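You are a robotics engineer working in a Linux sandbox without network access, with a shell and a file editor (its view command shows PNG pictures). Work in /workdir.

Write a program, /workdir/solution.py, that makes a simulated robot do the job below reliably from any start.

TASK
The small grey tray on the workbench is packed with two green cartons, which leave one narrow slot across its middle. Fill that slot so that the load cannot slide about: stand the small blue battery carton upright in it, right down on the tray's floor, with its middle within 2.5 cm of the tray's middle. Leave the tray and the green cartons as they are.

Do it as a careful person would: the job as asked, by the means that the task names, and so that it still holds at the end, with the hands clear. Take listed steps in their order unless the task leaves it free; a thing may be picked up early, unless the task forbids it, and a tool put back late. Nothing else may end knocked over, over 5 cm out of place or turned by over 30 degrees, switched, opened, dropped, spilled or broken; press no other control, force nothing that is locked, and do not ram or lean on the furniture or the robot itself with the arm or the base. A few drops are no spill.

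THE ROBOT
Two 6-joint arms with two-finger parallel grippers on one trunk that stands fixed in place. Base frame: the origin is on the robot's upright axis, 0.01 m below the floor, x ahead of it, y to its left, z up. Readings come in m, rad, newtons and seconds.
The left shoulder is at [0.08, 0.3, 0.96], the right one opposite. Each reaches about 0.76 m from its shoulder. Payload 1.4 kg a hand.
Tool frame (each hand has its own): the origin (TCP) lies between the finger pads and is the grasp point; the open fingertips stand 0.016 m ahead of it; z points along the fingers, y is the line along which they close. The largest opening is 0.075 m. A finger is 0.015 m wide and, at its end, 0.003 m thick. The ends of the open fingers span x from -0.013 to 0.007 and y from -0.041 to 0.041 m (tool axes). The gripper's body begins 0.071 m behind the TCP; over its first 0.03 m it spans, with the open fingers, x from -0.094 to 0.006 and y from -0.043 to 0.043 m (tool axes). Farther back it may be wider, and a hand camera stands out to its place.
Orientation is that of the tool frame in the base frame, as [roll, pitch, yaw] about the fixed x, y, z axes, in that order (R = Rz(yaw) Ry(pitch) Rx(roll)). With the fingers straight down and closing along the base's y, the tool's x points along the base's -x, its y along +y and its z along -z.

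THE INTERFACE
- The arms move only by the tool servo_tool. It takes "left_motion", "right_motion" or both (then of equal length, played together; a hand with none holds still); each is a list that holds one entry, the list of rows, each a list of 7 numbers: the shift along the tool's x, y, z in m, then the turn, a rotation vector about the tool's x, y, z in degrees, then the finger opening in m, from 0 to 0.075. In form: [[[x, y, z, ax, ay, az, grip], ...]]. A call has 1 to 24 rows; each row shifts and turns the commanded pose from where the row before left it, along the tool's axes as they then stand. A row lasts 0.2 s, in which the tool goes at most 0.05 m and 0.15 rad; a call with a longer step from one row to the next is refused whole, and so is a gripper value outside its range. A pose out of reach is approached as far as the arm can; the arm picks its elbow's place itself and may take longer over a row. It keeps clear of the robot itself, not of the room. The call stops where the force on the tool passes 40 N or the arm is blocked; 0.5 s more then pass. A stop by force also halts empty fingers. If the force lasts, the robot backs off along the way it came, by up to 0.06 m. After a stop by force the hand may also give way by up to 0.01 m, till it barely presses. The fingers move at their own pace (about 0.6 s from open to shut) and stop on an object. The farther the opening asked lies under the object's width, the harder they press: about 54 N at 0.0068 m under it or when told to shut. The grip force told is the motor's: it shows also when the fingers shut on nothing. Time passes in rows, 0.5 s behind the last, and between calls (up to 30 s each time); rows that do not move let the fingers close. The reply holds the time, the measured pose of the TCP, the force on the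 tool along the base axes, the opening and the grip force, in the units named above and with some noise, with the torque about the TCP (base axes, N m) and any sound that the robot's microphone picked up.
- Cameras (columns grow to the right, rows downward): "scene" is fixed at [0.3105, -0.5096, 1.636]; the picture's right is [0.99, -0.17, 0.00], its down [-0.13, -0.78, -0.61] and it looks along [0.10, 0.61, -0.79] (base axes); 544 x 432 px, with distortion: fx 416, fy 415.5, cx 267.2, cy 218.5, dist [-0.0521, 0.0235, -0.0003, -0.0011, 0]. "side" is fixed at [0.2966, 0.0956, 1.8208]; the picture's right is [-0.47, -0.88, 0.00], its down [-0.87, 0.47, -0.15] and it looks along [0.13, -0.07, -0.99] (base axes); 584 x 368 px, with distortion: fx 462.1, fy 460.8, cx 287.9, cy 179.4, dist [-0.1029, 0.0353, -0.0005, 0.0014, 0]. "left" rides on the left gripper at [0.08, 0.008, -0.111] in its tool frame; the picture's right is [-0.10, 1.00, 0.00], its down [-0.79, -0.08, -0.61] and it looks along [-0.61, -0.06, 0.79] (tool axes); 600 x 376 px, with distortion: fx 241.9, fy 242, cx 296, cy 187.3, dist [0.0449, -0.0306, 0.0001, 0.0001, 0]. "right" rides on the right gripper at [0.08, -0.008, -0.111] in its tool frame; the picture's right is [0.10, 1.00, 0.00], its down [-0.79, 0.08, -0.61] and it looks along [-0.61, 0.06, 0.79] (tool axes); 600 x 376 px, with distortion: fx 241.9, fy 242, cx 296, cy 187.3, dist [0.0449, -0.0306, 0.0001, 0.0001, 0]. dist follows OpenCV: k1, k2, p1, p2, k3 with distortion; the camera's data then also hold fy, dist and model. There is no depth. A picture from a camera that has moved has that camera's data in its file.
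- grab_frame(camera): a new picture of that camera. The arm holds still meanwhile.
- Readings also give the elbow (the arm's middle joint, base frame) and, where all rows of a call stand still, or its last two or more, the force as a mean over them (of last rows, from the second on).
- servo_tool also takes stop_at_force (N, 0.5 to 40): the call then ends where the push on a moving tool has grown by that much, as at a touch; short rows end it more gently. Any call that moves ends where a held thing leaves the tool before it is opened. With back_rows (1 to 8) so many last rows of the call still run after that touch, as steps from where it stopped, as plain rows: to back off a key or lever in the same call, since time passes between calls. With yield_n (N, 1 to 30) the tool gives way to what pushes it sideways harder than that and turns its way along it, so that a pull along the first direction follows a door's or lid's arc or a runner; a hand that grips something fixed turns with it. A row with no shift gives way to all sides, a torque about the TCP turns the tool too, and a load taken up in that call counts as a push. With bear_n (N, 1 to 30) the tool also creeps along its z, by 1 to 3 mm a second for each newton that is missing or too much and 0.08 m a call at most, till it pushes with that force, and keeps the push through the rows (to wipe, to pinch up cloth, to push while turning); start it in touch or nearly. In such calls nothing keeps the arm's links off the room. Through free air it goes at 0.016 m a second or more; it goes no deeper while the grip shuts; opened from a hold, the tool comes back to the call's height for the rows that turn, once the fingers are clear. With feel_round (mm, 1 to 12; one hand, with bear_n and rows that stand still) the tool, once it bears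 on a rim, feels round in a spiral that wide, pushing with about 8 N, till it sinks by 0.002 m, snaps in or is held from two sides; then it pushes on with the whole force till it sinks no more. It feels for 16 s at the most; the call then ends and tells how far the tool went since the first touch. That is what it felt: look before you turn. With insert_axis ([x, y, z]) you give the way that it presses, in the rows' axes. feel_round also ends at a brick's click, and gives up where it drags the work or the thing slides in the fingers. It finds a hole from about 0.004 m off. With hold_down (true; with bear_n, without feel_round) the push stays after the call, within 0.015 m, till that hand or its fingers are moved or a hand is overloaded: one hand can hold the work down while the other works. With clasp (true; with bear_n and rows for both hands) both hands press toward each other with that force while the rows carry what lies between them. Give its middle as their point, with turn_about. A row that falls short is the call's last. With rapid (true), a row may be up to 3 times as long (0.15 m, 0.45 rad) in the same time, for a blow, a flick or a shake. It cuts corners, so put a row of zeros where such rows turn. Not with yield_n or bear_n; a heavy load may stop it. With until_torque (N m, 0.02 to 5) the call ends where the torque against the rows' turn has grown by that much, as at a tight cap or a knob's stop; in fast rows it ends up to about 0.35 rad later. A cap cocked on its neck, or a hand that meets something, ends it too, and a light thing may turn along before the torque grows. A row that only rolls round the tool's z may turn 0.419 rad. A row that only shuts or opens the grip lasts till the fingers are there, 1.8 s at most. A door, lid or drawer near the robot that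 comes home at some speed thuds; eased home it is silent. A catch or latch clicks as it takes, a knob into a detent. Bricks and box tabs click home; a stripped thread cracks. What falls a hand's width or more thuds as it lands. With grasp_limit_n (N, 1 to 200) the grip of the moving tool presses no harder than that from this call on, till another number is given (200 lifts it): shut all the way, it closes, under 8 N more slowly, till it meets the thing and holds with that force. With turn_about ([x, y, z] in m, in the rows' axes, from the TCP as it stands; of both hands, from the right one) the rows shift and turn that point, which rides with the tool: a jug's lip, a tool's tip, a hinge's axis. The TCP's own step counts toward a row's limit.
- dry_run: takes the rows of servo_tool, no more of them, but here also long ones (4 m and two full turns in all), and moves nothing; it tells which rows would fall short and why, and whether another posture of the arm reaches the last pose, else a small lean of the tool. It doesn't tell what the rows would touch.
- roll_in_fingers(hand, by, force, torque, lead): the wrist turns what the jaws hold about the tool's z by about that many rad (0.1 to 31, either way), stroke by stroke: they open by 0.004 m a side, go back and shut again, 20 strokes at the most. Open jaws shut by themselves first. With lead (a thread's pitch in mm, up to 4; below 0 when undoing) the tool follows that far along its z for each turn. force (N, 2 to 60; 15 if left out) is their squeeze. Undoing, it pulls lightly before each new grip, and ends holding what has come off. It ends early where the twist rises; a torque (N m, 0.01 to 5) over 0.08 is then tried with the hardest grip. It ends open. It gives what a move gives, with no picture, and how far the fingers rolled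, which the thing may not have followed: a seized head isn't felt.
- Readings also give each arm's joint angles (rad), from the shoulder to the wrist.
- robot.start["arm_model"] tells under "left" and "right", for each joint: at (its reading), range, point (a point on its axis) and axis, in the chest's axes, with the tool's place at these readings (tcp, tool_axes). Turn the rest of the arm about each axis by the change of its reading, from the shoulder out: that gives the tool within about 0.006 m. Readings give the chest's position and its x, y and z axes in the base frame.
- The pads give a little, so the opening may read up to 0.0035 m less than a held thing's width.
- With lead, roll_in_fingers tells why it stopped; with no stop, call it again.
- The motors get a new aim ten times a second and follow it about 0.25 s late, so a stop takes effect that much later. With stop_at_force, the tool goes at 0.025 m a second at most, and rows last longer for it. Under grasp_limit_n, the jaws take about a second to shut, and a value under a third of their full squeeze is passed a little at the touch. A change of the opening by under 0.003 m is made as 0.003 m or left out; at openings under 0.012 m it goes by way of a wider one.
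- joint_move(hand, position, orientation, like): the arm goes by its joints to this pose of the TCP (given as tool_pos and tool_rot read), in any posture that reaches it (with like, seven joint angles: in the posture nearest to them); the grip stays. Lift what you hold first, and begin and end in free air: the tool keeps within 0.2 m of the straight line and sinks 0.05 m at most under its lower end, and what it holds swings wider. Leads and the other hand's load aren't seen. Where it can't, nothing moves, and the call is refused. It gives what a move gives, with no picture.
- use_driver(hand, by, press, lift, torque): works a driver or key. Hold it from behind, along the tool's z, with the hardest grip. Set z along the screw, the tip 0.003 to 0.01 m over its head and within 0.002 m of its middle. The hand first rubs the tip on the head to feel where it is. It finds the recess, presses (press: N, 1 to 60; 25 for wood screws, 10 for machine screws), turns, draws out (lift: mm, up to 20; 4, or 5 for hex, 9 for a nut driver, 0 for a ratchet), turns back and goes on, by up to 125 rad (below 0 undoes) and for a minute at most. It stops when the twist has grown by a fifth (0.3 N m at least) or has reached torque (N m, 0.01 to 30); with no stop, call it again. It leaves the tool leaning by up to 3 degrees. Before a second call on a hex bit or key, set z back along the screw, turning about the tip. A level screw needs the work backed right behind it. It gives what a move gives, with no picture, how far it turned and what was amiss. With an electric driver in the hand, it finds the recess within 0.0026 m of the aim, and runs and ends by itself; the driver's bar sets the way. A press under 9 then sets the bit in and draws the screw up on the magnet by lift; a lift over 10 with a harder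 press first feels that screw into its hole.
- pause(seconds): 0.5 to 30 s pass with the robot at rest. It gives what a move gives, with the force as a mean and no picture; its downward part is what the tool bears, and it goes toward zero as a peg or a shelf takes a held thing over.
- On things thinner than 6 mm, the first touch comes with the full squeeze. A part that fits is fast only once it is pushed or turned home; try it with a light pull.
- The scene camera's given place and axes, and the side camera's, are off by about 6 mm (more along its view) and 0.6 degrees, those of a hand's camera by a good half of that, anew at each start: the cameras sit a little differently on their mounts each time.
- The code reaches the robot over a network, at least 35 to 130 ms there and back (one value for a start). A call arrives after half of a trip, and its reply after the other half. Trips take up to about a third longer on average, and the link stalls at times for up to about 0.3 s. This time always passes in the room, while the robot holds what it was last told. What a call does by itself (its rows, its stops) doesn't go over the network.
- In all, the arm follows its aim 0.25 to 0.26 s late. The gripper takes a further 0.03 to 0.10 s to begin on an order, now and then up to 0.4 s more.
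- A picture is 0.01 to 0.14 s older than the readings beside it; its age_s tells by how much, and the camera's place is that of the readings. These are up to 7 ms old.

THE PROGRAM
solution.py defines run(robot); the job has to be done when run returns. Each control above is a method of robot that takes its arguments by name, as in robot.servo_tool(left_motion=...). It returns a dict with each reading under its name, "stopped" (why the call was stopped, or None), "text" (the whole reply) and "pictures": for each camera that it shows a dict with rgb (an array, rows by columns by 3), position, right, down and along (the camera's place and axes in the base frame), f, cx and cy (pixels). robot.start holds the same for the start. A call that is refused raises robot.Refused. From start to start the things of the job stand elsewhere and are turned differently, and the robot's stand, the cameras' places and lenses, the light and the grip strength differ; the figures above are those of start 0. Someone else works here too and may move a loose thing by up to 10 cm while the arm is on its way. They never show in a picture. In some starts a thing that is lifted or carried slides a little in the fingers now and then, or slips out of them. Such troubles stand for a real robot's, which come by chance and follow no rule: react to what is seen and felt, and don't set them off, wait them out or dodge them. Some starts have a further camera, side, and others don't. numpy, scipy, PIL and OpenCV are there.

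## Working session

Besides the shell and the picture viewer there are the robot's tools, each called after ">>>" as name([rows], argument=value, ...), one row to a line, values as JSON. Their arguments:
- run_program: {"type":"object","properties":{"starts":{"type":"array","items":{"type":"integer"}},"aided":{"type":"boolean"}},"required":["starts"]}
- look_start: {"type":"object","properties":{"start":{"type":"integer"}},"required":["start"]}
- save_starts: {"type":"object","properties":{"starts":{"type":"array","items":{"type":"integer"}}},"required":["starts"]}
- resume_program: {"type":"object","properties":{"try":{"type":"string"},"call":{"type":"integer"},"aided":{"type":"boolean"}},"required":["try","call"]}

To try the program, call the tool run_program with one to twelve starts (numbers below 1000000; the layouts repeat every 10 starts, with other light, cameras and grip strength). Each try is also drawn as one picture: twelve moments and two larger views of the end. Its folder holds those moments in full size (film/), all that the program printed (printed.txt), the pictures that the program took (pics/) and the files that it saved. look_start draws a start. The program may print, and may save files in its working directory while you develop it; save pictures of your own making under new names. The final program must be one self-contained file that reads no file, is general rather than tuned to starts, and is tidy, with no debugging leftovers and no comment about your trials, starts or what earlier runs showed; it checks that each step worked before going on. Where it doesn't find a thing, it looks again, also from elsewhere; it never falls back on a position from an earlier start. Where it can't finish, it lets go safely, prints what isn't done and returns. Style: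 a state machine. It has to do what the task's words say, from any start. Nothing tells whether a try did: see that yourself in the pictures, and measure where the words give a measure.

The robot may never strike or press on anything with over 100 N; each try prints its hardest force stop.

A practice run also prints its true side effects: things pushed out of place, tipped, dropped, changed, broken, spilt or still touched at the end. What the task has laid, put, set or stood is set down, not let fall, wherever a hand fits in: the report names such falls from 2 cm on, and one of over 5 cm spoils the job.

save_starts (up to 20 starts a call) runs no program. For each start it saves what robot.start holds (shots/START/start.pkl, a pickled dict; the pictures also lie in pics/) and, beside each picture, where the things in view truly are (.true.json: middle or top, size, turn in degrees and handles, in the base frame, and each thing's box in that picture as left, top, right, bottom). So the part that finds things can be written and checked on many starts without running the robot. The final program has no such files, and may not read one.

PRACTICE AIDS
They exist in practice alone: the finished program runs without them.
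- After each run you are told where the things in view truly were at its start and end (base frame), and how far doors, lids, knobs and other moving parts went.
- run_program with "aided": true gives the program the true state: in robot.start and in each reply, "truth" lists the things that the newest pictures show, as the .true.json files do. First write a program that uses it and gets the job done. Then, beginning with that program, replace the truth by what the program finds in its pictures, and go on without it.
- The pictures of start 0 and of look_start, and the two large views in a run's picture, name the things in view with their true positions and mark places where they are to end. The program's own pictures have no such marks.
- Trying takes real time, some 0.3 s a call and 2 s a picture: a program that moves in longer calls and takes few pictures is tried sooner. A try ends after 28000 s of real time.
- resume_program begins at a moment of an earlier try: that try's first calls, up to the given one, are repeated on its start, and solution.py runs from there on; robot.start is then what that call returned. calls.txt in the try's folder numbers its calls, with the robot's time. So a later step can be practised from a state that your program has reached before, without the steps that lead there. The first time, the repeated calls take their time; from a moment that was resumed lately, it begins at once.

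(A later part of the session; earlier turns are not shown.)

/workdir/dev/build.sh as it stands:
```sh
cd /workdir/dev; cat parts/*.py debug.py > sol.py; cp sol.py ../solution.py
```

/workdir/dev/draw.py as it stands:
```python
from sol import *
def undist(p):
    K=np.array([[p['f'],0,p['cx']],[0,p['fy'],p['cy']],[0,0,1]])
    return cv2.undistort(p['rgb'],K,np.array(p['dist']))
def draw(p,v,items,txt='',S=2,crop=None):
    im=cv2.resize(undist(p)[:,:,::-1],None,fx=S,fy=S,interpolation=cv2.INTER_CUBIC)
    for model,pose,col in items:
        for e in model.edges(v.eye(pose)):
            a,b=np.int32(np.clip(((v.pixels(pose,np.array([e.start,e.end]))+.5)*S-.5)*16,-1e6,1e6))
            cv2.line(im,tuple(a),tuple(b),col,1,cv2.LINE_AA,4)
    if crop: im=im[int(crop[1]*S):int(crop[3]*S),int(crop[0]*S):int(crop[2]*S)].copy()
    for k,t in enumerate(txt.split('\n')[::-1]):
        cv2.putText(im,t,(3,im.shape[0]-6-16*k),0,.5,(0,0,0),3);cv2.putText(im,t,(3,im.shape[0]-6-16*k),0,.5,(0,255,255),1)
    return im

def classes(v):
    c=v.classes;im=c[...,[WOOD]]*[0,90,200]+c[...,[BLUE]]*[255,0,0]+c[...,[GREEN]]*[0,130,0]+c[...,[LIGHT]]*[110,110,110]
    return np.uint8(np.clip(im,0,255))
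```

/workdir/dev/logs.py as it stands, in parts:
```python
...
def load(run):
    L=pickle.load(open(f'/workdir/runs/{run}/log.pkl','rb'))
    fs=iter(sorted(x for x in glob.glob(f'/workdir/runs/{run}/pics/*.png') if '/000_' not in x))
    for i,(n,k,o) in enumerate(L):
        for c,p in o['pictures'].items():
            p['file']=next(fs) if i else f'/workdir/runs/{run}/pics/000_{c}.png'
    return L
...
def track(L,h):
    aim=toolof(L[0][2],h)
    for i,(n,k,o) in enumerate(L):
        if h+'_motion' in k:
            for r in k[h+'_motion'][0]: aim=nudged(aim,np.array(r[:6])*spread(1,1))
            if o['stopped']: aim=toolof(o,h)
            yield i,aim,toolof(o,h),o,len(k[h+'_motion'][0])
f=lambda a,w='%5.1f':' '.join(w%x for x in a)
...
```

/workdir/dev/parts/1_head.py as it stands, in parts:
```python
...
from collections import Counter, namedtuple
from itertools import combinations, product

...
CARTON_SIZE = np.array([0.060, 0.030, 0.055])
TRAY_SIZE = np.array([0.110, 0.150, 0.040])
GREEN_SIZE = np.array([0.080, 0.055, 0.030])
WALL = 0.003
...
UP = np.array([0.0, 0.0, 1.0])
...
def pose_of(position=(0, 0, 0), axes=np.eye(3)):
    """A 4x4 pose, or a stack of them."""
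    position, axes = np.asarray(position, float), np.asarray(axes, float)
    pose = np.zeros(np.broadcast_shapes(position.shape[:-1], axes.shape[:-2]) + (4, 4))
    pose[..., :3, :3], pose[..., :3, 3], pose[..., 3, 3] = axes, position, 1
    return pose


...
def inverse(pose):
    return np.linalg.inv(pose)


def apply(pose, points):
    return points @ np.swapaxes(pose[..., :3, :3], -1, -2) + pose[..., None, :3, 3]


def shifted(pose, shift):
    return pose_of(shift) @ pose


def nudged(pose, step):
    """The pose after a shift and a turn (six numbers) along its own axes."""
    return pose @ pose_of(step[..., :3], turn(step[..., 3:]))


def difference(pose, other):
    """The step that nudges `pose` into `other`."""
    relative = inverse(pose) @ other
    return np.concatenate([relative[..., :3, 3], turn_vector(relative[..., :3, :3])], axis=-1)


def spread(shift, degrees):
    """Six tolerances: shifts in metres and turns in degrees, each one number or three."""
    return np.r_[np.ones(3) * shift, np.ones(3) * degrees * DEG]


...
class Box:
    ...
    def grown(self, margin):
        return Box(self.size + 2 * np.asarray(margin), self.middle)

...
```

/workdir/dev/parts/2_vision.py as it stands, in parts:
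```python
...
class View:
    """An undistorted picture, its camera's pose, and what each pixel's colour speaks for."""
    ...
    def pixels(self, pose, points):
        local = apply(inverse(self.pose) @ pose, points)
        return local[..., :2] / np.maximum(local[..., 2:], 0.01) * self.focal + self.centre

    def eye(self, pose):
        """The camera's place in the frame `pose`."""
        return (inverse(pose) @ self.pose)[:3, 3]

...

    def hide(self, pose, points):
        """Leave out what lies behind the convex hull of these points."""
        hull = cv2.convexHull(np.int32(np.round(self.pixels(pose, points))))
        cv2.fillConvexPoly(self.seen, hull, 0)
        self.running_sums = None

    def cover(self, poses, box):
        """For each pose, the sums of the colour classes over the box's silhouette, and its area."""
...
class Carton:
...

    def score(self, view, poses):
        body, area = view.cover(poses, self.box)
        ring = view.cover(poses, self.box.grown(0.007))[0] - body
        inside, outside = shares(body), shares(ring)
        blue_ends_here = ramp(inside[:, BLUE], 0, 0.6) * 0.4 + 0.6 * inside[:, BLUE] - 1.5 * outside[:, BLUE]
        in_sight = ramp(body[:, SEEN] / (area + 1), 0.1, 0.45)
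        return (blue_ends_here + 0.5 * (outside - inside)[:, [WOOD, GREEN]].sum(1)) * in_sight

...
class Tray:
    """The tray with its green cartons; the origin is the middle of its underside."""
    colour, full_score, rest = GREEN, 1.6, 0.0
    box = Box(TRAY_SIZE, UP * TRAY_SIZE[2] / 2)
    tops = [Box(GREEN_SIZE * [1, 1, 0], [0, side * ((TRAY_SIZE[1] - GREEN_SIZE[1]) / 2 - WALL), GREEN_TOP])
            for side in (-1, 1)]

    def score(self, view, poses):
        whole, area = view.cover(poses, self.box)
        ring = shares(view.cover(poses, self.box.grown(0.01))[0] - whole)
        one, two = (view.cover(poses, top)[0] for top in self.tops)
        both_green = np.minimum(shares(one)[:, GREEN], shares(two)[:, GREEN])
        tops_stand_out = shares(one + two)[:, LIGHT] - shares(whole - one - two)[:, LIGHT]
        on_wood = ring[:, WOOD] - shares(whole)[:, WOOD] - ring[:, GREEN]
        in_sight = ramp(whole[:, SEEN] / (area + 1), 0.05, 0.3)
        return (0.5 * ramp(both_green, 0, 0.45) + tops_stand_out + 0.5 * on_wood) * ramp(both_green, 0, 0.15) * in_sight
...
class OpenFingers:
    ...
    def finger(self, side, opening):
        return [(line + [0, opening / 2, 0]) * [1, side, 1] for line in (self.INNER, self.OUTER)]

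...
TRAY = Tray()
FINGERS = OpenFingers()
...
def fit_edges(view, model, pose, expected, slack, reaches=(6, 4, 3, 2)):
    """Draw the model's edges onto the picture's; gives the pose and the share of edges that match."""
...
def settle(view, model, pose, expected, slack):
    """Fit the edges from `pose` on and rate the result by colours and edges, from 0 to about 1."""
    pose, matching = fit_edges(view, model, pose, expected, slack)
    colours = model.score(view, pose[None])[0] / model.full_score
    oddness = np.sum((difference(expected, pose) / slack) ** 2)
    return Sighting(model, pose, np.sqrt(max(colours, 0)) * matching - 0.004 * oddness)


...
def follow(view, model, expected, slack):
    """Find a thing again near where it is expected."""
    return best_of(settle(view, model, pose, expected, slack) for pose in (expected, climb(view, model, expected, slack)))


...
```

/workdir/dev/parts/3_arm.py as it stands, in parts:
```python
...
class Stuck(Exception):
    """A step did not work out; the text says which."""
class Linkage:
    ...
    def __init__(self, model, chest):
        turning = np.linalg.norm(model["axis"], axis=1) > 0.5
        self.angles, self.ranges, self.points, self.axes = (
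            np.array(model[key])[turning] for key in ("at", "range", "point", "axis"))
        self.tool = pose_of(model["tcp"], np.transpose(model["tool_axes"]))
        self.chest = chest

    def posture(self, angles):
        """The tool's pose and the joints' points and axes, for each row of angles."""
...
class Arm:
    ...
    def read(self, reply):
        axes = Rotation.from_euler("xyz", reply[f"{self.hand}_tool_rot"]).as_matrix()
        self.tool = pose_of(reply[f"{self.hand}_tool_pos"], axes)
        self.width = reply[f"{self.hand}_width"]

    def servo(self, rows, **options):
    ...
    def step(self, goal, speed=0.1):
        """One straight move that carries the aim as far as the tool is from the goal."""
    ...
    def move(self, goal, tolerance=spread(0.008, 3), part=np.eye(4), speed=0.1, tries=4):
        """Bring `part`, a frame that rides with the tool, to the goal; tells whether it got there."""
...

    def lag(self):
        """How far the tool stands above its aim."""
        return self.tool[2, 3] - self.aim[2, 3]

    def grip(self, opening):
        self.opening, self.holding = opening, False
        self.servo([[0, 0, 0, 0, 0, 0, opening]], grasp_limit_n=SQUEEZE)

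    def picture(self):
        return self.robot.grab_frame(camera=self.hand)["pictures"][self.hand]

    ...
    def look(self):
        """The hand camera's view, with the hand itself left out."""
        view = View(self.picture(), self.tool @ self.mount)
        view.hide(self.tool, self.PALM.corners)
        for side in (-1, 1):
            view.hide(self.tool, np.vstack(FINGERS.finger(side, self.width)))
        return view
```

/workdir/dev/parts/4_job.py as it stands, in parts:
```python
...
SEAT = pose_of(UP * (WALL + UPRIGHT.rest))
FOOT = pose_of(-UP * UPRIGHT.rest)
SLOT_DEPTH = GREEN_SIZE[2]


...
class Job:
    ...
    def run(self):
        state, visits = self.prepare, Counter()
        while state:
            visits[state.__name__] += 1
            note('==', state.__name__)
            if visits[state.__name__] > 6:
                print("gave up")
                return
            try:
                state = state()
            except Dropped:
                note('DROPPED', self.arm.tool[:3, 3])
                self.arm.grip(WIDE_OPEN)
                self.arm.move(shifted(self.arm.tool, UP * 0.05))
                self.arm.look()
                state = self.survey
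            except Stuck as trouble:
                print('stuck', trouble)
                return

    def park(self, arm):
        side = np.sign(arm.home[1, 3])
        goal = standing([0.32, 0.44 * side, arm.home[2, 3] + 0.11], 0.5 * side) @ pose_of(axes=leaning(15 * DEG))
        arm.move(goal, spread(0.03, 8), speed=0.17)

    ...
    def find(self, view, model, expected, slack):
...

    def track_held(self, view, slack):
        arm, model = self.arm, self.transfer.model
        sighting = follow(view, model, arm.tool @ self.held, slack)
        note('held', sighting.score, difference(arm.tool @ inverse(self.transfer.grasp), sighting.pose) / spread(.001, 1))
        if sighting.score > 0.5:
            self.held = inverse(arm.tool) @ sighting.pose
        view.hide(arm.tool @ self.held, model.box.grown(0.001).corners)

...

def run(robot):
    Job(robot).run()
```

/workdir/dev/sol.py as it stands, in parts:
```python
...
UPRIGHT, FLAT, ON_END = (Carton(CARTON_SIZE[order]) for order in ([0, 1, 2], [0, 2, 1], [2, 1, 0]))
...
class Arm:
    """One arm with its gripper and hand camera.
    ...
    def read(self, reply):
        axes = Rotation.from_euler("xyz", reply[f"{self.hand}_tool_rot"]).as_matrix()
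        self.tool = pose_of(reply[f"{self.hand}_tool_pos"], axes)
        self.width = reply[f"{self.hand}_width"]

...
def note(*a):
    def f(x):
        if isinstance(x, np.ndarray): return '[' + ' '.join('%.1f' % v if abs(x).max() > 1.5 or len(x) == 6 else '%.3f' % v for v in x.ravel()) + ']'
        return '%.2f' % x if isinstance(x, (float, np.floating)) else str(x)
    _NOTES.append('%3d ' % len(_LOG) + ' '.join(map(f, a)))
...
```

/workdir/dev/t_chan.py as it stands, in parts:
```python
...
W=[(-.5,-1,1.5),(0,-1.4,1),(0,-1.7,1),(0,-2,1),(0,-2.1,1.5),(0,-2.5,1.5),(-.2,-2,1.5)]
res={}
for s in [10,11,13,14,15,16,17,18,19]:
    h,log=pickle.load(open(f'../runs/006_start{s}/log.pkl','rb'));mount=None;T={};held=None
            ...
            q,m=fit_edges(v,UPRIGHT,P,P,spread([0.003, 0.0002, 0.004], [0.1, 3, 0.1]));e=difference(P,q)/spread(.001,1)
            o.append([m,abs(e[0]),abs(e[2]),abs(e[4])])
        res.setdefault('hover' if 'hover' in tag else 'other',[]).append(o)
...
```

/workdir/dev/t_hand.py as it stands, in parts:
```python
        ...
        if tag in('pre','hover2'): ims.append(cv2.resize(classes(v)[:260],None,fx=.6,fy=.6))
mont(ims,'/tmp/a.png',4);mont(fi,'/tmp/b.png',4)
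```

```bash
cd /workdir/dev; python3 - <<'E'
s=open('t_chan.py').read()
s=s.replace("[10,11,13,14,15,16,17,18,19]","[15,17,18,19]").replace("res={}","res={};ims=[]\nfrom mont import mont")
s=s.replace("            o.append([m","            if tag=='hover2' and w in(W[0],W[2]): ims.append(draw(p,v,[(UPRIGHT,q,(0,255,255))],'%d %.2f'%(s,m),2,(225,55,365,235)))\n            o.append([m")
s+="\nmont(ims,'/tmp/a.png',4)"
exec(s)
E
```

```text
15 0.71/1.1 0.70/0.3 0.89/1.5 0.90/2.1 0.72/0.1 0.89/1.8 0.78/0.5
17 0.91/2.1 0.70/4.4 0.66/4.4 0.64/4.5 0.70/4.3 0.68/4.4 0.69/4.4
18 0.80/0.1 0.84/1.7 0.89/1.7 0.88/1.6 0.83/1.7 0.88/1.8 0.84/1.7
19 0.58/2.3 0.67/2.5 0.69/2.6 0.69/2.6 0.70/2.6 0.71/2.6 0.71/2.6
other
[[0.97 0.95 0.95 0.95 0.95 0.95 0.95]
 [0.07 0.31 0.34 0.35 0.33 0.34 0.33]
 [0.09 0.26 0.41 0.44 0.27 0.42 0.4 ]
 [0.2  0.37 0.59 0.62 0.38 0.6  0.56]]
[0.85 0.85 0.85 0.86 0.86 0.86 0.85]
hover
[[0.77 0.76 0.79 0.8  0.77 0.8  0.77]
 [0.47 0.82 0.56 0.51 0.81 0.49 0.85]
 [1.52 1.44 1.43 1.54 1.46 1.56 1.49]
 [1.13 1.71 2.02 2.15 1.73 2.2  1.8 ]]
[0.58 0.65 0.66 0.64 0.68 0.68 0.69]
```

View /tmp/a.png

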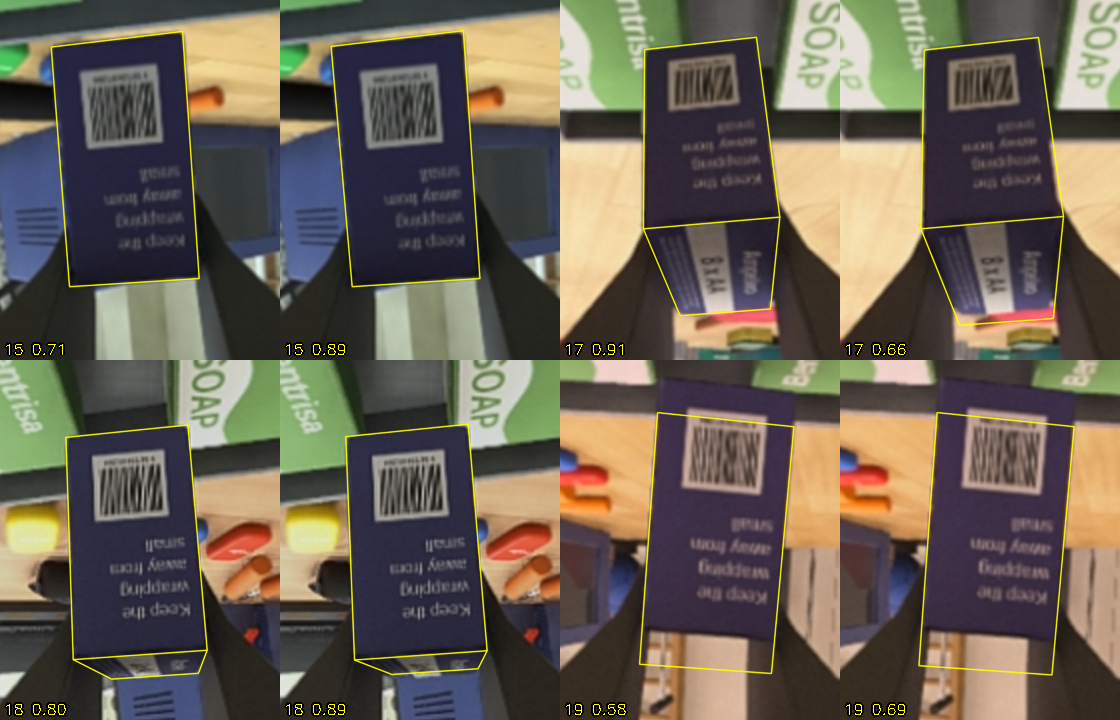

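```bash
cd /workdir/dev; python3 - <<'E'
s=open('parts/2_vision.py').read()
s=s.replace('''    def hide(self, pose, points):
        """Leave out what lies behind the convex hull of these points."""
        hull = cv2.convexHull(np.int32(np.round(self.pixels(pose, points))))
        cv2.fillConvexPoly(self.seen, hull, 0)
        self.running_sums = None
''','''    def without(self, pose, *shapes):
        """This view less what lies behind these convex shapes, each given by its corners."""
        view = copy(self)
        view.seen, view.running_sums = self.seen.copy(), None
        for corners in shapes:
            cv2.fillConvexPoly(view.seen, cv2.convexHull(np.int32(np.round(self.pixels(pose, corners)))), 0)
        return view
''')
s=s.replace('''    def score(self, view, poses):
        whole, area = view.cover(poses, self.box)
        ring''','''    near_wall = Box([WALL, *TRAY_SIZE[1:]], [(WALL - TRAY_SIZE[0]) / 2, 0, TRAY_SIZE[2] / 2])

    def score(self, view, poses):
        whole, area = view.cover(poses, self.box)
        ring''').replace("for side in (-1, 1)]\n\n    near_wall","for side in (-1, 1)]\n    near_wall")
open('parts/2_vision.py','w').write(s)
s=open('parts/1_head.py').read()
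s=s.replace("from itertools","from copy import copy\nfrom itertools")
open('parts/1_head.py','w').write(s)
s=open('parts/3_arm.py').read()
s=s.replace('''        view = View(self.picture(), self.tool @ self.mount)
        view.hide(self.tool, self.PALM.corners)
        for side in (-1, 1):
            view.hide(self.tool, np.vstack(FINGERS.finger(side, self.width)))
        return view
''','''        fingers = [np.vstack(FINGERS.finger(side, self.width)) for side in (-1, 1)]
        return View(self.picture(), self.tool @ self.mount).without(self.tool, self.PALM.corners, *fingers)
''')
s=s.replace('''    def lag(self):''','''    def trim(self, goal, tolerance, part):
        """One fine step of `part` toward the goal, made by those joints that need to turn least for it."""
        frame = self.tool @ part
        _, (points,), (axes,) = self.linkage.posture(self.angles[None])
        effects = np.c_[np.cross(axes, frame[:3, 3] - points) @ frame[:3, :3], axes @ frame[:3, :3]]
        weighed = effects / tolerance
        turns = np.linalg.solve(weighed @ weighed.T + np.eye(6) / 0.03 ** 2, weighed @ (difference(frame, goal) / tolerance))
        note('trim', turns * 1000, turns @ effects / spread(.001, 1))
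        self.step(nudged(frame, turns @ effects) @ inverse(part), speed=0.02)

    def lag(self):''')
s=s.replace('''        self.width = reply[f"{self.hand}_width"]
''','''        self.angles = np.array(reply[f"{self.hand}_joint angles"])[self.linkage.turning]
        self.width = reply[f"{self.hand}_width"]
''').replace("        turning = np","        self.turning = np").replace("[key])[turning]","[key])[self.turning]")
open('parts/3_arm.py','w').write(s)
s=open('parts/4_job.py').read()
a=s.index("    def track_held");b=s.index("def run(robot)")
s=s[:a]+'''    def look_past_load(self):
        """A view without the held carton, after checking in it whether that has slid in the fingers."""
        arm, model = self.arm, self.transfer.model
        view, carried = arm.look(), arm.tool @ self.held
        over_tray = np.linalg.norm(difference(self.tray, carried)[:2]) < 0.025
        clear = view.without(self.tray, TRAY.near_wall.grown(0.001).corners) if over_tray else view
        same = settle(clear, model, carried, carried, spread(0.0001, 0.1))
        slid = follow(clear, model, carried, spread([0.003, 0.0002, 0.007], [0.1, 3, 0.1]))
        change = difference(carried, slid.pose) / spread(.001, 1)
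        if slid.score > 1.2 * same.score + 0.08:
            self.held = inverse(arm.tool) @ slid.pose
            note('SLID', same.score, slid.score, change)
        else:
            note('held', same.score, slid.score, change)
        return view.without(arm.tool @ self.held, model.box.grown(0.001).corners)

    def lift(self):
        arm = self.arm
        arm.move(self.carton @ pose_of(UP * 0.068), spread([0.01, 0.01, 0.004], 4), self.held, speed=0.05)
        seen = follow(arm.look(), self.transfer.model, arm.tool @ self.held, spread([0.004, 0.0015, 0.006], [0.7, 2, 0.7]))
        note('in hand', seen.score, difference(arm.tool @ self.held, seen.pose) / spread(.001, 1))
        if seen.score > 0.4:
            self.held = inverse(arm.tool) @ seen.pose
        return self.carry

    def carry(self):
        arm = self.arm
        arm.move(self.tray @ SEAT @ pose_of([-0.05, 0, 0.068]), spread(0.006, 2), self.held, speed=0.08)
        seen = self.find(self.look_past_load(), TRAY, self.tray, spread(0.012, 3))
        if seen is None:
            raise Stuck("tray lost")
        self.tray = seen
        arm.move(self.tray @ SEAT @ pose_of([0, 0, 0.056]), spread(0.005, 1.5), self.held, speed=0.05)
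        return self.align

    def load_over_slot(self):
        """Look, and give the pose of the carton's foot as seen from its place on the tray's floor."""
        view = self.look_past_load()
        pose, matching = fit_edges(view, TRAY, self.tray, self.tray, spread(0.003, 1), (10, 6, 4, 3, 2))
        note('tray', matching, difference(self.tray, pose) / spread(.001, 1))
        if matching < 0.6:
            raise Stuck("tray lost")
        self.tray = pose
        return inverse(self.tray @ SEAT @ FOOT) @ self.arm.tool @ self.held @ FOOT

    def align(self):
        tolerance = spread([0.006, 0.0005, 0.002], [1.2, 2.0, 0.6])
        for _ in range(14):
            foot = self.load_over_slot()
            miss, corners = difference(np.eye(4), foot), apply(foot, SOLE)
            gap, room = corners[:, 2].min() - SLOT_DEPTH, SLOT_WIDTH / 2 - np.abs(corners[:, 1]).max()
            note('   ALIGN', miss / spread(.001, 1), 'gap', gap * 1000, 'room', room * 1000, 'lag', self.arm.lag() * 1000)
            if gap < -0.003 and miss[2] < SLOT_DEPTH - 0.002:
                return self.insert
            if room > 0.0007 and np.all(np.abs(miss[[0, 3, 4]]) < 2 * tolerance[[0, 3, 4]]):
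                sink = max(0.7 * gap, 0.008)
            elif gap < 0.001:
                if room < 0:
                    break
                sink = 0.005
            else:
                sink = max(0.5 * (gap - 0.005), 0)
            keep = miss * (np.abs(miss) < tolerance / 2)
            keep[2] = miss[2] - sink
            self.arm.trim(nudged(self.tray @ SEAT @ FOOT, keep), tolerance, self.held @ FOOT)
        return self.back_off

    def back_off(self):
        self.arm.move(self.tray @ SEAT @ pose_of([0, 0, 0.048]), spread(0.005, 2), self.held, speed=0.03)
        return self.align

    def insert(self):
        arm = self.arm
        self.count = getattr(self, 'count', 0) + 1
        if self.count < 4:
            return self.back_off
        stalled = 0
        height = difference(self.tray @ SEAT, arm.tool @ self.held)[2]
        for _ in range(10):
            miss = difference(self.tray @ SEAT, arm.tool @ self.held)
            sink = np.clip(height + 0.002, 0.005, 0.012)
            arm.step(shifted(arm.tool, self.tray[:3, :3] @ [-0.5 * miss[0], -0.7 * miss[1], -sink]), speed=0.02)
            foot = self.load_over_slot()
            note('   INSERT', difference(np.eye(4), foot) / spread(.001, 1), 'lag', arm.lag() * 1000)
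            stalled = stalled + 1 if height - foot[2, 3] < 0.3 * sink else 0
            height = foot[2, 3]
            if stalled >= (1 if height < 0.004 else 2):
                break
        return self.release if height < 0.012 else self.back_off

    def release(self):
        arm = self.arm
        arm.step(shifted(arm.tool, UP * max(arm.lag() - 0.002, 0)), speed=0.03)
        self.carton = arm.tool @ self.held
        arm.grip(0.055)
        arm.move(shifted(arm.tool, self.tray[:3, :3] @ [-0.01, 0, 0.05]), speed=0.05)
        arm.move(shifted(arm.tool, self.tray[:3, :3] @ [-0.03, 0, 0.02]), speed=0.05)
        return self.verify

    def verify(self):
        view = self.arm.look()
        tray = follow(view.without(self.carton, UPRIGHT.box.grown(0.003).corners), TRAY, self.tray, spread(0.005, 2))
        carton = follow(view.without(tray.pose, TRAY.near_wall.corners), UPRIGHT, tray.pose @ SEAT, spread(0.005, 2))
        note('verify', carton.score, tray.score, difference(tray.pose @ SEAT, carton.pose) / spread(.001, 1))
        self.park(self.arm)


'''+s[b:]
s=s.replace("SLOT_DEPTH = GREEN_SIZE[2]\n","SOLE = Box(CARTON_SIZE * [1, 1, 0]).corners\nSLOT_WIDTH, SLOT_DEPTH = TRAY_SIZE[1] - 2 * (WALL + GREEN_SIZE[1]), GREEN_SIZE[2]\n").replace("__name__] > 6","__name__] > 12")
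open('parts/4_job.py','w').write(s)
E
sh build.sh
```

```text
(no output)
```

>>> run_program(starts=[21,25,29,27])

```text
start 21: the program ran to its end; ended at 76 s after 67 calls; force stops 0; side effects: pack is still touched; picture: runs/008_start21/film.png
truly, at the start (base frame, m): battery carton middle [0.529, -0.105, 0.888], turned 3.0 degrees; used ball tray top [0.498, 0.067, 0.863], turned -22.0 degrees; soap carton middle [0.457, 0.084, 0.878], turned 68.0 degrees; used ball tray middle [0.498, 0.067, 0.88], turned -22.0 degrees; soap carton middle [0.539, 0.05, 0.878], turned 68.0 degrees; blue pulse sensor middle [0.696, 0.307, 0.867], turned -76.0 degrees; red pulse sensor middle [0.693, 0.362, 0.867], turned -88.0 degrees; green pulse sensor middle [0.699, 0.252, 0.867], turned -78.0 degrees; yellow pulse sensor middle [0.702, 0.197, 0.867], turned -75.0 degrees; cable stirrup handle middle [0.83, 0.29, 0.875], turned -87.0 degrees; orange hand gripper handle middle [0.77, 0.435, 0.871], turned to -0.0 degrees (shut 0.0, open 24.0); red table tennis bat middle [0.797, -0.401, 0.871], turned -7.0 degrees; orange hand gripper middle [0.785, 0.483, 0.871], turned -82.0 degrees; one kilo vinyl dumbbell middle [0.742, 0.034, 0.887], turned -79.0 degrees; green tape roll middle [0.808, -0.152, 0.879], turned -87.0 degrees
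truly, at the end (base frame, m): battery carton middle [0.495, 0.065, 0.916], turned 68.0 degrees; used ball tray top [0.498, 0.067, 0.863], turned -22.0 degrees; used ball tray middle [0.498, 0.067, 0.88], turned -22.0 degrees; soap carton middle [0.457, 0.084, 0.878], turned 68.0 degrees; soap carton middle [0.539, 0.05, 0.878], turned 68.0 degrees; one kilo vinyl dumbbell middle [0.742, 0.034, 0.887], turned -79.0 degrees; yellow pulse sensor middle [0.702, 0.197, 0.867], turned -75.0 degrees; green pulse sensor middle [0.699, 0.252, 0.867], turned -78.0 degrees; blue pulse sensor middle [0.696, 0.307, 0.867], turned -76.0 degrees; red pulse sensor middle [0.693, 0.362, 0.867], turned -88.0 degrees; cable stirrup handle middle [0.83, 0.29, 0.875], turned -87.0 degrees; green tape roll middle [0.808, -0.152, 0.879], turned -87.0 degrees
truly, parts that move: orange hand gripper handle turns from 0 (shut) to 24 (open) degrees: -0 at the start, -0 to -0 on the way, -0 at the end; bench scale hold key slides from 0 (shut) to 3 (open) mm: -0 at the start, -0 to -0 on the way, -0 at the end; bench scale tare key slides from 0 (shut) to 3 (open) mm: -0 at the start, -0 to -0 on the way, -0 at the end
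stuck tray lost

start 25: the program ran to its end; ended at 93 s after 118 calls; force stops 0; side effects: none; picture: runs/008_start25/film.png
truly, at the start (base frame, m): battery carton middle [0.592, -0.042, 0.886], turned -2.0 degrees; used ball tray top [0.565, 0.192, 0.862], turned -49.0 degrees; soap carton middle [0.536, 0.225, 0.877], turned 41.0 degrees; used ball tray middle [0.565, 0.192, 0.879], turned -49.0 degrees; soap carton middle [0.594, 0.158, 0.877], turned 41.0 degrees; blue pulse sensor middle [0.762, 0.286, 0.866], turned -82.0 degrees; green pulse sensor middle [0.76, 0.231, 0.866], turned -83.0 degrees; red pulse sensor middle [0.764, 0.341, 0.866], turned -93.0 degrees; yellow pulse sensor middle [0.757, 0.176, 0.866], turned -80.0 degrees; red table tennis bat middle [0.795, -0.428, 0.869], turned -12.0 degrees; green tape roll middle [0.827, -0.182, 0.878], turned -92.0 degrees
truly, at the end (base frame, m): battery carton middle [0.566, 0.193, 0.889], turned 41.0 degrees; used ball tray top [0.564, 0.192, 0.862], turned -49.0 degrees; soap carton middle [0.535, 0.226, 0.877], turned 41.0 degrees; used ball tray middle [0.564, 0.192, 0.879], turned -49.0 degrees; soap carton middle [0.593, 0.159, 0.877], turned 41.0 degrees
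truly, parts that move: bench scale hold key slides from 0 (shut) to 3 (open) mm: -0 at the start, -0 to -0 on the way, -0 at the end; bench scale tare key slides from 0 (shut) to 3 (open) mm: -0 at the start, -0 to -0 on the way, -0 at the end; orange hand gripper handle turns from 0 (shut) to 24 (open) degrees: -0 at the start, -0 to -0 on the way, -0 at the end

start 29: the program ran to its end; ended at 98 s after 92 calls; force stops 0; side effects: none; picture: runs/008_start29/film.png
truly, at the start (base frame, m): battery carton middle [0.595, -0.1, 0.887], turned 1.0 degrees; used ball tray top [0.555, 0.075, 0.863], turned 165.0 degrees; soap carton middle [0.512, 0.086, 0.878], turned -105.0 degrees; used ball tray middle [0.555, 0.075, 0.88], turned 165.0 degrees; soap carton middle [0.598, 0.063, 0.878], turned -105.0 degrees; blue pulse sensor middle [0.746, 0.299, 0.867], turned -78.0 degrees; red pulse sensor middle [0.745, 0.354, 0.867], turned -90.0 degrees; green pulse sensor middle [0.747, 0.244, 0.867], turned -80.0 degrees; yellow pulse sensor middle [0.748, 0.189, 0.867], turned -77.0 degrees; red table tennis bat middle [0.82, -0.412, 0.87], turned -9.0 degrees; cable stirrup handle middle [0.879, 0.277, 0.875], turned -89.0 degrees; orange hand gripper handle middle [0.825, 0.424, 0.871], turned to -0.0 degrees (shut 0.0, open 24.0)
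truly, at the end (base frame, m): battery carton middle [0.557, 0.075, 0.89], turned 75.0 degrees; used ball tray top [0.555, 0.075, 0.863], turned 165.0 degrees; soap carton middle [0.512, 0.086, 0.878], turned -105.0 degrees; used ball tray middle [0.555, 0.075, 0.88], turned 165.0 degrees; red pulse sensor middle [0.745, 0.354, 0.867], turned -90.0 degrees
truly, parts that move: orange hand gripper handle turns from 0 (shut) to 24 (open) degrees: -0 at the start, -0 to -0 on the way, -0 at the end; bench scale hold key slides from 0 (shut) to 3 (open) mm: -0 at the start, -0 to -0 on the way, -0 at the end; bench scale tare key slides from 0 (shut) to 3 (open) mm: -0 at the start, -0 to -0 on the way, -0 at the end; bat press screw lever turns from 0 (shut) to 200 (open) degrees: 0 at the start, 0 to 0 on the way, 0 at the end

start 27: the program ran to its end; ended at 99 s after 110 calls; force stops 0; side effects: none; picture: runs/008_start27/film.png
truly, at the start (base frame, m): battery carton middle [0.539, 0.076, 0.878], turned 7.0 degrees; used ball tray top [0.542, 0.249, 0.854], turned -152.0 degrees; soap carton middle [0.503, 0.229, 0.868], turned -62.0 degrees; used ball tray middle [0.542, 0.249, 0.87], turned -152.0 degrees; soap carton middle [0.581, 0.27, 0.868], turned -62.0 degrees; green pulse sensor middle [0.719, 0.344, 0.857], turned -74.0 degrees; yellow pulse sensor middle [0.726, 0.289, 0.857], turned -72.0 degrees; blue pulse sensor middle [0.713, 0.398, 0.857], turned -73.0 degrees; red pulse sensor middle [0.707, 0.453, 0.857], turned -84.0 degrees; one kilo vinyl dumbbell middle [0.774, 0.128, 0.877], turned -75.0 degrees; cable stirrup handle middle [0.848, 0.389, 0.865], turned -83.0 degrees; green tape roll middle [0.758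, -0.065, 0.869], turned -83.0 degrees; orange hand gripper handle middle [0.78, 0.53, 0.861], turned to -0.0 degrees (shut 0.0, open 24.0)
truly, at the end (base frame, m): battery carton middle [0.542, 0.252, 0.881], turned -62.0 degrees; used ball tray top [0.542, 0.25, 0.854], turned -152.0 degrees; soap carton middle [0.503, 0.229, 0.868], turned -62.0 degrees; used ball tray middle [0.542, 0.25, 0.87], turned -152.0 degrees; soap carton middle [0.581, 0.27, 0.868], turned -62.0 degrees; red pulse sensor middle [0.707, 0.453, 0.857], turned -84.0 degrees; blue pulse sensor middle [0.713, 0.398, 0.857], turned -73.0 degrees; green pulse sensor middle [0.719, 0.344, 0.857], turned -74.0 degrees; yellow pulse sensor middle [0.726, 0.289, 0.857], turned -72.0 degrees
truly, parts that move: orange hand gripper handle turns from 0 (shut) to 24 (open) degrees: -0 at the start, -0 to -0 on the way, -0 at the end; bench scale hold key slides from 0 (shut) to 3 (open) mm: -0 at the start, -0 to -0 on the way, -0 at the end
```

```bash
cd /workdir/runs; for s in 21 25; do echo "#### $s"; grep -E "ALIGN|INSERT|SLID|back_off|== insert|verify |DROP|STOP|Error|in hand" 008_start$s/notes.txt | cut -c1-90; done
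```

```text
#### 21
 19 STOPPED stopped in row 7 (right hand): the held thing left the tool; the commanded pos
 19 DROPPED [0.533 -0.105 0.966]
 36 in hand 1.01 [1.0 0.4 -3.1 0.0 -3.2 -0.3]
 39 SLID 0.55 0.93 [0.3 -0.1 -2.2 0.0 -1.7 0.0]
 41 SLID 0.54 0.90 [1.2 -0.1 -4.4 0.0 -3.7 0.0]
 41    ALIGN [3.8 -3.8 51.7 -0.4 -3.5 0.3] gap 19.82 room -1.93 lag -0.22
 43    ALIGN [-0.0 -1.0 41.5 0.1 -1.7 0.1] gap 10.62 room 0.98 lag -2.42
 45    ALIGN [-2.1 0.9 30.0 0.5 -0.7 0.1] gap -0.45 room 1.04 lag -6.27
 47    ALIGN [-1.4 0.7 27.7 0.7 -0.5 0.1] gap -2.73 room 1.19 lag -0.33
 49    ALIGN [-2.3 0.0 19.2 0.6 0.2 0.1] gap -11.08 room 1.95 lag -1.05
 49 == insert
 49 == back_off
 54 SLID 0.53 0.88 [0.8 -0.0 -2.3 -0.0 -1.6 -0.0]
 54    ALIGN [0.6 -0.9 47.3 -0.6 -1.6 -0.1] gap 16.24 room 1.04 lag -18.27
 56    ALIGN [-1.2 0.3 37.9 -0.1 -0.6 -0.2] gap 7.58 room 1.64 lag -16.08
 58    ALIGN [-2.0 0.7 29.4 0.5 0.1 -0.1] gap -0.83 room 1.23 lag -17.06
 60    ALIGN [-3.4 1.1 8.9 1.4 1.6 0.1] gap -22.30 room 0.79 lag -26.72
 60 == insert
 60 == back_off
 65    ALIGN [-3.9 1.6 36.8 -0.1 0.1 -0.1] gap 6.73 room 0.35 lag -125.78
#### 25
 26 in hand 0.95 [-0.4 0.3 -0.0 0.2 0.1 0.1]
 32    ALIGN [1.2 2.6 55.9 0.0 -0.6 0.1] gap 25.57 room -0.68 lag -0.01
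 34    ALIGN [1.8 0.9 47.2 0.3 0.2 0.3] gap 17.02 room 0.91 lag 1.63
 36    ALIGN [1.2 -1.4 33.6 0.9 1.0 0.0] gap 2.79 room 0.63 lag -0.11
 38    ALIGN [1.7 -2.3 33.6 0.6 1.0 0.0] gap 2.95 room -0.29 lag -0.23
 40    ALIGN [2.4 -1.7 32.9 0.4 1.3 0.1] gap 2.11 room 0.29 lag -0.99
 42    ALIGN [2.4 -1.6 32.8 0.2 1.2 0.1] gap 2.08 room 0.30 lag -1.03
 44    ALIGN [1.1 1.5 28.8 1.0 1.5 0.5] gap -2.26 room 0.26 lag -4.67
 46    ALIGN [1.0 1.7 27.6 1.0 1.6 0.6] gap -3.48 room 0.01 lag -1.89
 46 == insert
 46 == back_off
 49    ALIGN [2.7 3.4 47.9 0.5 0.2 0.5] gap 17.70 room -1.64 lag -16.67
 51    ALIGN [3.5 2.9 48.8 0.5 -0.1 0.4] gap 18.61 room -1.14 lag -9.92
 53    ALIGN [1.5 -0.8 49.5 0.0 -0.3 0.1] gap 19.36 room 1.18 lag -3.19
 55    ALIGN [-0.5 -0.4 37.4 0.6 0.5 0.4] gap 6.95 room 1.45 lag -2.10
 57    ALIGN [-0.4 -1.1 34.5 0.3 0.5 0.3] gap 4.21 room 0.78 lag 2.77
 59 SLID 0.29 0.44 [0.7 -0.2 3.2 -0.0 0.1 0.0]
 59    ALIGN [-1.9 0.3 26.9 1.4 1.4 0.5] gap -4.22 room 1.48 lag 0.00
 59 == insert
 59 == back_off
 62 SLID 0.23 0.59 [0.8 0.0 -4.4 0.0 2.2 -0.0]
 62    ALIGN [-1.9 0.3 41.4 1.0 3.2 -0.1] gap 9.51 room 1.66 lag -16.99
 64    ALIGN [-0.8 -2.1 42.4 0.4 2.9 -0.2] gap 10.75 room -0.16 lag -8.61
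 66    ALIGN [-0.5 -0.6 41.7 0.6 2.8 -0.0] gap 10.09 room 1.36 lag -6.53
 68    ALIGN [-0.4 0.6 36.3 0.8 2.7 0.2] gap 4.72 room 1.28 lag -4.39
 70    ALIGN [-1.0 1.5 31.2 0.6 2.4 0.8] gap -0.17 room 0.06 lag -1.96
 72    ALIGN [-1.2 -0.3 30.2 0.4 2.3 0.8] gap -1.07 room 1.26 lag 1.43
 74    ALIGN [-2.1 -0.5 22.6 0.9 2.4 0.5] gap -8.86 room 1.20 lag 1.29
 74 == insert
 74 == back_off
 78    ALIGN [-2.6 -0.2 47.9 -0.1 -0.1 -0.2] gap 17.89 room 1.71 lag -11.59
 80    ALIGN [-3.2 1.0 42.3 -0.1 -0.1 -0.0] gap 12.29 room 1.02 lag -5.62
 82    ALIGN [-2.3 -1.0 40.4 -0.7 -0.3 -0.1] gap 10.07 room 0.94 lag 0.92
 84    ALIGN [-3.6 1.2 31.6 0.5 0.4 0.5] gap 1.29 room 0.53 lag 0.20
 86    ALIGN [-3.3 1.0 30.5 0.6 0.4 0.3] gap 0.09 room 0.86 lag -1.12
 88    ALIGN [-1.9 -3.6 30.1 -0.3 0.2 0.3] gap -0.05 room -1.79 lag 5.82
 88 == back_off
 91    ALIGN [-0.1 2.3 43.9 1.4 1.1 -0.3] gap 12.89 room -0.42 lag -15.68
 93    ALIGN [0.7 1.8 44.2 0.9 1.1 -0.0] gap 13.32 room 0.23 lag -11.61
 95    ALIGN [1.2 -0.8 44.7 0.1 1.1 0.1] gap 14.13 room 1.14 lag -7.54
 97    ALIGN [1.2 -2.9 42.6 -0.5 1.1 -0.0] gap 11.92 room -0.92 lag -0.35
 99    ALIGN [1.4 -0.9 39.4 -0.2 1.4 -0.0] gap 8.62 room 1.14 lag 0.25
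101    ALIGN [0.2 1.1 33.0 0.3 1.8 0.4] gap 1.93 room 0.70 lag 1.31
103    ALIGN [1.0 -0.6 26.5 0.5 1.8 0.4] gap -4.60 room 1.22 lag 2.65
103 == insert
105 SLID 0.12 0.24 [-1.0 -0.0 2.3 -0.0 0.2 0.0]
105    INSERT [-0.4 0.8 16.3 0.6 2.2 -0.3] lag 2.40
107 SLID 0.07 0.17 [-0.1 -0.0 2.0 -0.0 0.1 -0.0]
107    INSERT [-0.8 1.1 6.5 0.5 2.4 -0.1] lag 2.88
109    INSERT [0.8 -1.1 3.8 -0.1 1.7 0.4] lag 8.35
111    INSERT [1.8 -1.9 3.5 -0.4 0.9 0.8] lag 13.55
117 verify 0.85 0.94 [0.3 -1.0 0.3 -0.0 -0.7 -0.4]
```

```bash
cd /workdir/runs; for s in 29 27; do echo "#### $s"; grep -E "ALIGN|INSERT|SLID|back_off|== insert|verify |DROP|STOP|Error|in hand" 008_start$s/notes.txt | cut -c1-90; done; tail -8 008_start21/notes.txt; cd ../dev; python3 - <<'E'
from logs import *
for run,h,lo,hi in(('008_start21','right',55,75),):
    L=load(run);A=kin.Arm(L[0][2],h);q0=None
    for i,aim,tool,o,n in track(L,h):
        if not lo<=i<=hi: continue
        q=np.array(o[h+'_joint angles'])[A.idx]
        print('%3d'%i,n,f(q,'%.3f'),f(aim[:3,3]*1e3),'|',f(tool[:3,3]*1e3),'| F',f(o[h+'_force'],'%3.0f'),[l for l in o['text'].split('\n') if not l.startswith(('left','right','chest','time'))])
E
```

```text
#### 29
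 23 in hand 1.00 [-0.1 -0.0 0.1 -0.4 0.9 -0.1]
 28    ALIGN [0.1 2.6 54.4 -0.4 0.2 0.8] gap 24.18 room -1.00 lag -2.67
 30    ALIGN [0.2 1.2 44.5 -0.0 1.8 -0.1] gap 13.54 room 0.72 lag -3.25
 32    ALIGN [0.5 -0.8 37.6 -0.2 1.3 0.1] gap 6.87 room 1.18 lag -0.65
 34    ALIGN [1.9 -1.2 26.0 0.4 2.0 0.2] gap -5.15 room 0.69 lag -3.97
 34 == insert
 34 == back_off
 37    ALIGN [-0.0 6.7 46.4 1.1 -0.1 0.0] gap 16.02 room -4.66 lag -21.35
 39    ALIGN [1.2 0.3 52.5 0.2 -1.3 0.3] gap 21.75 room 1.54 lag -10.07
 41    ALIGN [-0.8 -2.3 48.0 -0.2 -0.7 0.3] gap 17.61 room -0.45 lag -0.53
 43    ALIGN [1.1 -3.5 39.2 0.2 0.1 -0.1] gap 9.14 room -1.53 lag -2.38
 45    ALIGN [-0.5 -2.9 36.1 0.4 0.6 -0.2] gap 5.72 room -1.01 lag -3.41
 47    ALIGN [-2.3 -0.7 35.1 1.0 1.1 -0.1] gap 4.31 room 1.20 lag -4.22
 49    ALIGN [0.5 -0.6 30.2 0.4 1.2 0.2] gap -0.58 room 1.30 lag -1.27
 51    ALIGN [0.8 -0.5 22.4 0.7 1.6 0.2] gap -8.60 room 1.44 lag -1.30
 51 == insert
 51 == back_off
 54    ALIGN [-0.3 1.9 51.3 -0.0 -0.4 0.1] gap 21.14 room 0.06 lag -17.64
 56    ALIGN [0.4 1.4 47.6 -0.2 -0.5 0.1] gap 17.26 room 0.56 lag -13.74
 58    ALIGN [-0.3 2.2 46.8 0.1 -0.3 0.1] gap 16.63 room -0.30 lag -9.20
 60    ALIGN [1.5 0.4 48.5 -0.5 -0.8 0.0] gap 17.94 room 1.61 lag -1.92
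 62    ALIGN [3.5 -1.2 39.9 -0.6 -0.1 0.3] gap 9.72 room 0.64 lag 1.34
 64    ALIGN [1.2 -0.6 33.7 0.1 0.4 0.4] gap 3.42 room 1.21 lag -1.75
 66    ALIGN [-0.0 0.2 28.9 0.7 0.7 0.7] gap -1.61 room 1.47 lag 0.58
 68    ALIGN [-1.7 -2.3 18.3 0.6 1.7 -0.1] gap -12.79 room -0.28 lag -1.96
 68 == insert
 68 == back_off
 71    ALIGN [-3.4 1.9 50.4 -0.1 -0.7 -0.5] gap 19.98 room -0.16 lag -15.57
 73    ALIGN [-1.2 0.1 51.7 -0.7 -1.3 -0.4] gap 20.85 room 1.67 lag -7.11
 75    ALIGN [-0.6 0.3 44.0 -0.5 -0.4 0.1] gap 13.65 room 1.68 lag -0.00
 77    ALIGN [0.3 -0.5 34.4 -0.3 0.1 0.3] gap 4.24 room 1.33 lag -1.09
 79    ALIGN [-0.3 -1.2 25.7 0.0 0.6 0.3] gap -4.66 room 0.70 lag -1.77
 79 == insert
 81    INSERT [-1.9 -0.1 11.7 0.3 1.0 0.5] lag -4.24
 83    INSERT [-0.2 -1.9 0.4 0.3 0.5 0.8] lag -1.06
 85    INSERT [1.0 -2.6 -0.2 0.1 0.0 0.7] lag 1.62
 91 verify 0.96 0.87 [-1.6 -2.0 0.5 0.5 -1.1 -0.2]
#### 27
 24 in hand 1.09 [1.0 0.1 0.2 0.1 0.1 -0.1]
 28    ALIGN [-4.7 -1.1 53.7 -0.9 -0.2 -0.2] gap 23.38 room 0.84 lag -1.14
 30    ALIGN [0.1 3.8 37.9 -0.7 0.5 -0.4] gap 7.48 room -2.05 lag -0.23
 32    ALIGN [-0.2 0.7 35.3 -1.4 0.9 -0.1] gap 4.45 room 1.26 lag -2.10
 34    ALIGN [-1.1 -0.3 29.7 -1.2 2.0 -0.1] gap -1.66 room 1.62 lag -0.53
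 36    ALIGN [-0.2 1.4 24.5 -1.2 2.0 -0.2] gap -6.85 room 0.49 lag 1.72
 36 == insert
 36 == back_off
 39    ALIGN [1.9 -4.0 45.1 -0.6 0.4 -0.4] gap 14.70 room -2.20 lag -10.53
 41    ALIGN [3.1 -1.6 46.8 -0.1 0.2 -0.3] gap 16.66 room 0.23 lag -4.98
 43    ALIGN [2.1 1.8 45.7 0.5 0.3 -0.0] gap 15.42 room 0.23 lag -1.13
 45    ALIGN [1.8 1.2 42.7 0.0 0.5 -0.1] gap 12.43 room 0.76 lag 0.88
 47    ALIGN [-0.6 1.8 34.9 -0.2 1.3 0.1] gap 4.21 room 0.12 lag 1.41
 49    ALIGN [-0.2 1.6 34.4 -0.3 1.2 0.2] gap 3.66 room 0.33 lag 0.99
 51    ALIGN [-0.4 -2.6 31.2 -1.1 1.2 0.1] gap 0.32 room -0.59 lag -2.35
 51 == back_off
 55    ALIGN [-0.4 -2.1 46.8 -0.3 0.2 -0.1] gap 16.54 room -0.10 lag -5.65
 57    ALIGN [0.1 1.5 46.3 0.1 -0.1 0.0] gap 16.21 room 0.50 lag -0.35
 59    ALIGN [-1.7 0.5 41.4 -0.4 0.3 -0.1] gap 11.14 room 1.50 lag -0.28
 61    ALIGN [-1.5 1.9 35.1 -0.7 0.5 -0.2] gap 4.68 room -0.03 lag 1.42
 63    ALIGN [-2.6 -0.0 32.3 -0.9 0.8 -0.0] gap 1.60 room 1.98 lag -1.72
 65    ALIGN [-3.7 1.7 30.2 -0.7 1.2 0.0] gap -0.63 room 0.28 lag 3.45
 67    ALIGN [-0.4 1.6 25.8 -0.7 1.2 -0.1] gap -4.96 room 0.31 lag 3.82
 67 == insert
 67 == back_off
 70    ALIGN [0.2 -2.1 42.0 -0.8 0.5 -0.1] gap 11.47 room -0.18 lag -9.69
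 72    ALIGN [-0.5 -0.2 40.0 -0.3 0.8 -0.1] gap 9.55 room 1.71 lag -9.04
 74    ALIGN [-0.8 1.4 39.9 0.1 1.0 -0.2] gap 9.39 room 0.52 lag -1.77
 76    ALIGN [-0.7 1.7 38.7 0.1 1.0 -0.3] gap 8.12 room 0.19 lag -1.17
 78    ALIGN [-0.1 0.3 37.9 0.0 1.1 -0.3] gap 7.29 room 1.49 lag -0.25
 80    ALIGN [-0.0 -0.9 33.3 -0.3 1.3 -0.3] gap 2.55 room 0.97 lag 2.46
 82    ALIGN [1.3 0.6 21.0 -1.1 1.5 -0.3] gap -10.03 room 1.24 lag -1.28
 82 == insert
 82 == back_off
 85    ALIGN [2.9 -3.9 50.6 0.2 -0.5 -0.5] gap 20.31 room -2.22 lag -9.11
 87    ALIGN [2.1 -2.2 51.3 0.4 -0.6 -0.2] gap 20.88 room -0.27 lag -2.29
 89    ALIGN [3.4 3.4 47.4 0.9 -0.9 -0.0] gap 16.71 room -1.38 lag 1.87
 91    ALIGN [1.4 0.6 41.9 0.0 -0.4 0.1] gap 11.72 room 1.38 lag 1.49
 93    ALIGN [1.5 0.9 37.0 -0.4 -0.2 0.0] gap 6.80 room 1.07 lag 4.49
 95    ALIGN [0.9 0.4 28.2 -1.0 0.3 0.1] gap -2.21 room 1.54 lag 3.33
 97    ALIGN [-0.7 1.6 22.0 -1.2 0.9 0.1] gap -8.81 room 0.34 lag 4.62
 97 == insert
 99    INSERT [-2.5 1.4 5.3 -1.4 1.5 0.0] lag -0.09
101    INSERT [-2.5 1.4 1.0 -1.4 1.5 -0.0] lag 3.00
103    INSERT [-2.4 1.4 0.8 -1.0 1.3 0.1] lag 7.61
109 verify 0.90 1.01 [-3.7 1.3 1.3 0.7 0.7 0.3]
 64 == align
 65 held 0.87 0.86 [-0.1 -0.1 0.1 0.0 -0.1 0.0]
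 65 tray 0.89 [-1.8 0.7 -3.6 0.3 0.3 0.2]
 65    ALIGN [-3.9 1.6 36.8 -0.1 0.1 -0.1] gap 6.73 room 0.35 lag -125.78
 65 trim [-1.1 4.3 -2.4 -8.2 -1.2 -0.4] [2.1 -1.6 -0.8 -0.1 -0.4 -0.0]
 67 held 0.88 0.87 [-0.5 -0.1 0.3 0.0 -0.0 0.0]
 67 tray 0.46 [-2.1 -1.9 4.7 2.3 -0.8 -2.2]
 67 cpu 6.64
 55 3 0.654 1.096 0.281 1.232 1.292 -0.421 498.1  76.9 976.7 | 495.0  69.8 960.6 | F  -0  -0  -1 []
 57 2 0.656 1.112 0.281 1.232 1.292 -0.421 498.8  77.4 968.9 | 494.7  70.2 951.8 | F  -2  -0   1 []
 59 2 0.654 1.117 0.339 1.194 1.292 -0.422 499.7  77.5 961.0 | 495.6  70.6 934.3 | F   5   4  -3 []
 61 7 0.654 1.117 0.342 1.196 1.293 -0.422 499.8  79.4 1000.2 | 495.2  69.9 932.9 | F  -3  -2  -3 []
 62 7 0.658 1.089 0.347 1.199 1.300 -0.422 500.1  82.1 1040.8 | 493.9  69.6 945.5 | F   4   2  -2 []
 63 5 0.658 1.089 0.305 1.222 1.300 -0.426 501.5  85.1 1068.7 | 494.7  69.3 957.7 | F   3   2  -1 []
 64 3 0.658 1.089 0.298 1.236 1.300 -0.422 502.9  88.1 1084.5 | 492.3  68.5 958.7 | F  -2  -2  -1 []
 66 1 0.660 1.082 0.335 1.201 1.302 -0.421 504.9  89.1 1083.6 | 494.9  70.6 953.4 | F   6   3  -1 []
```

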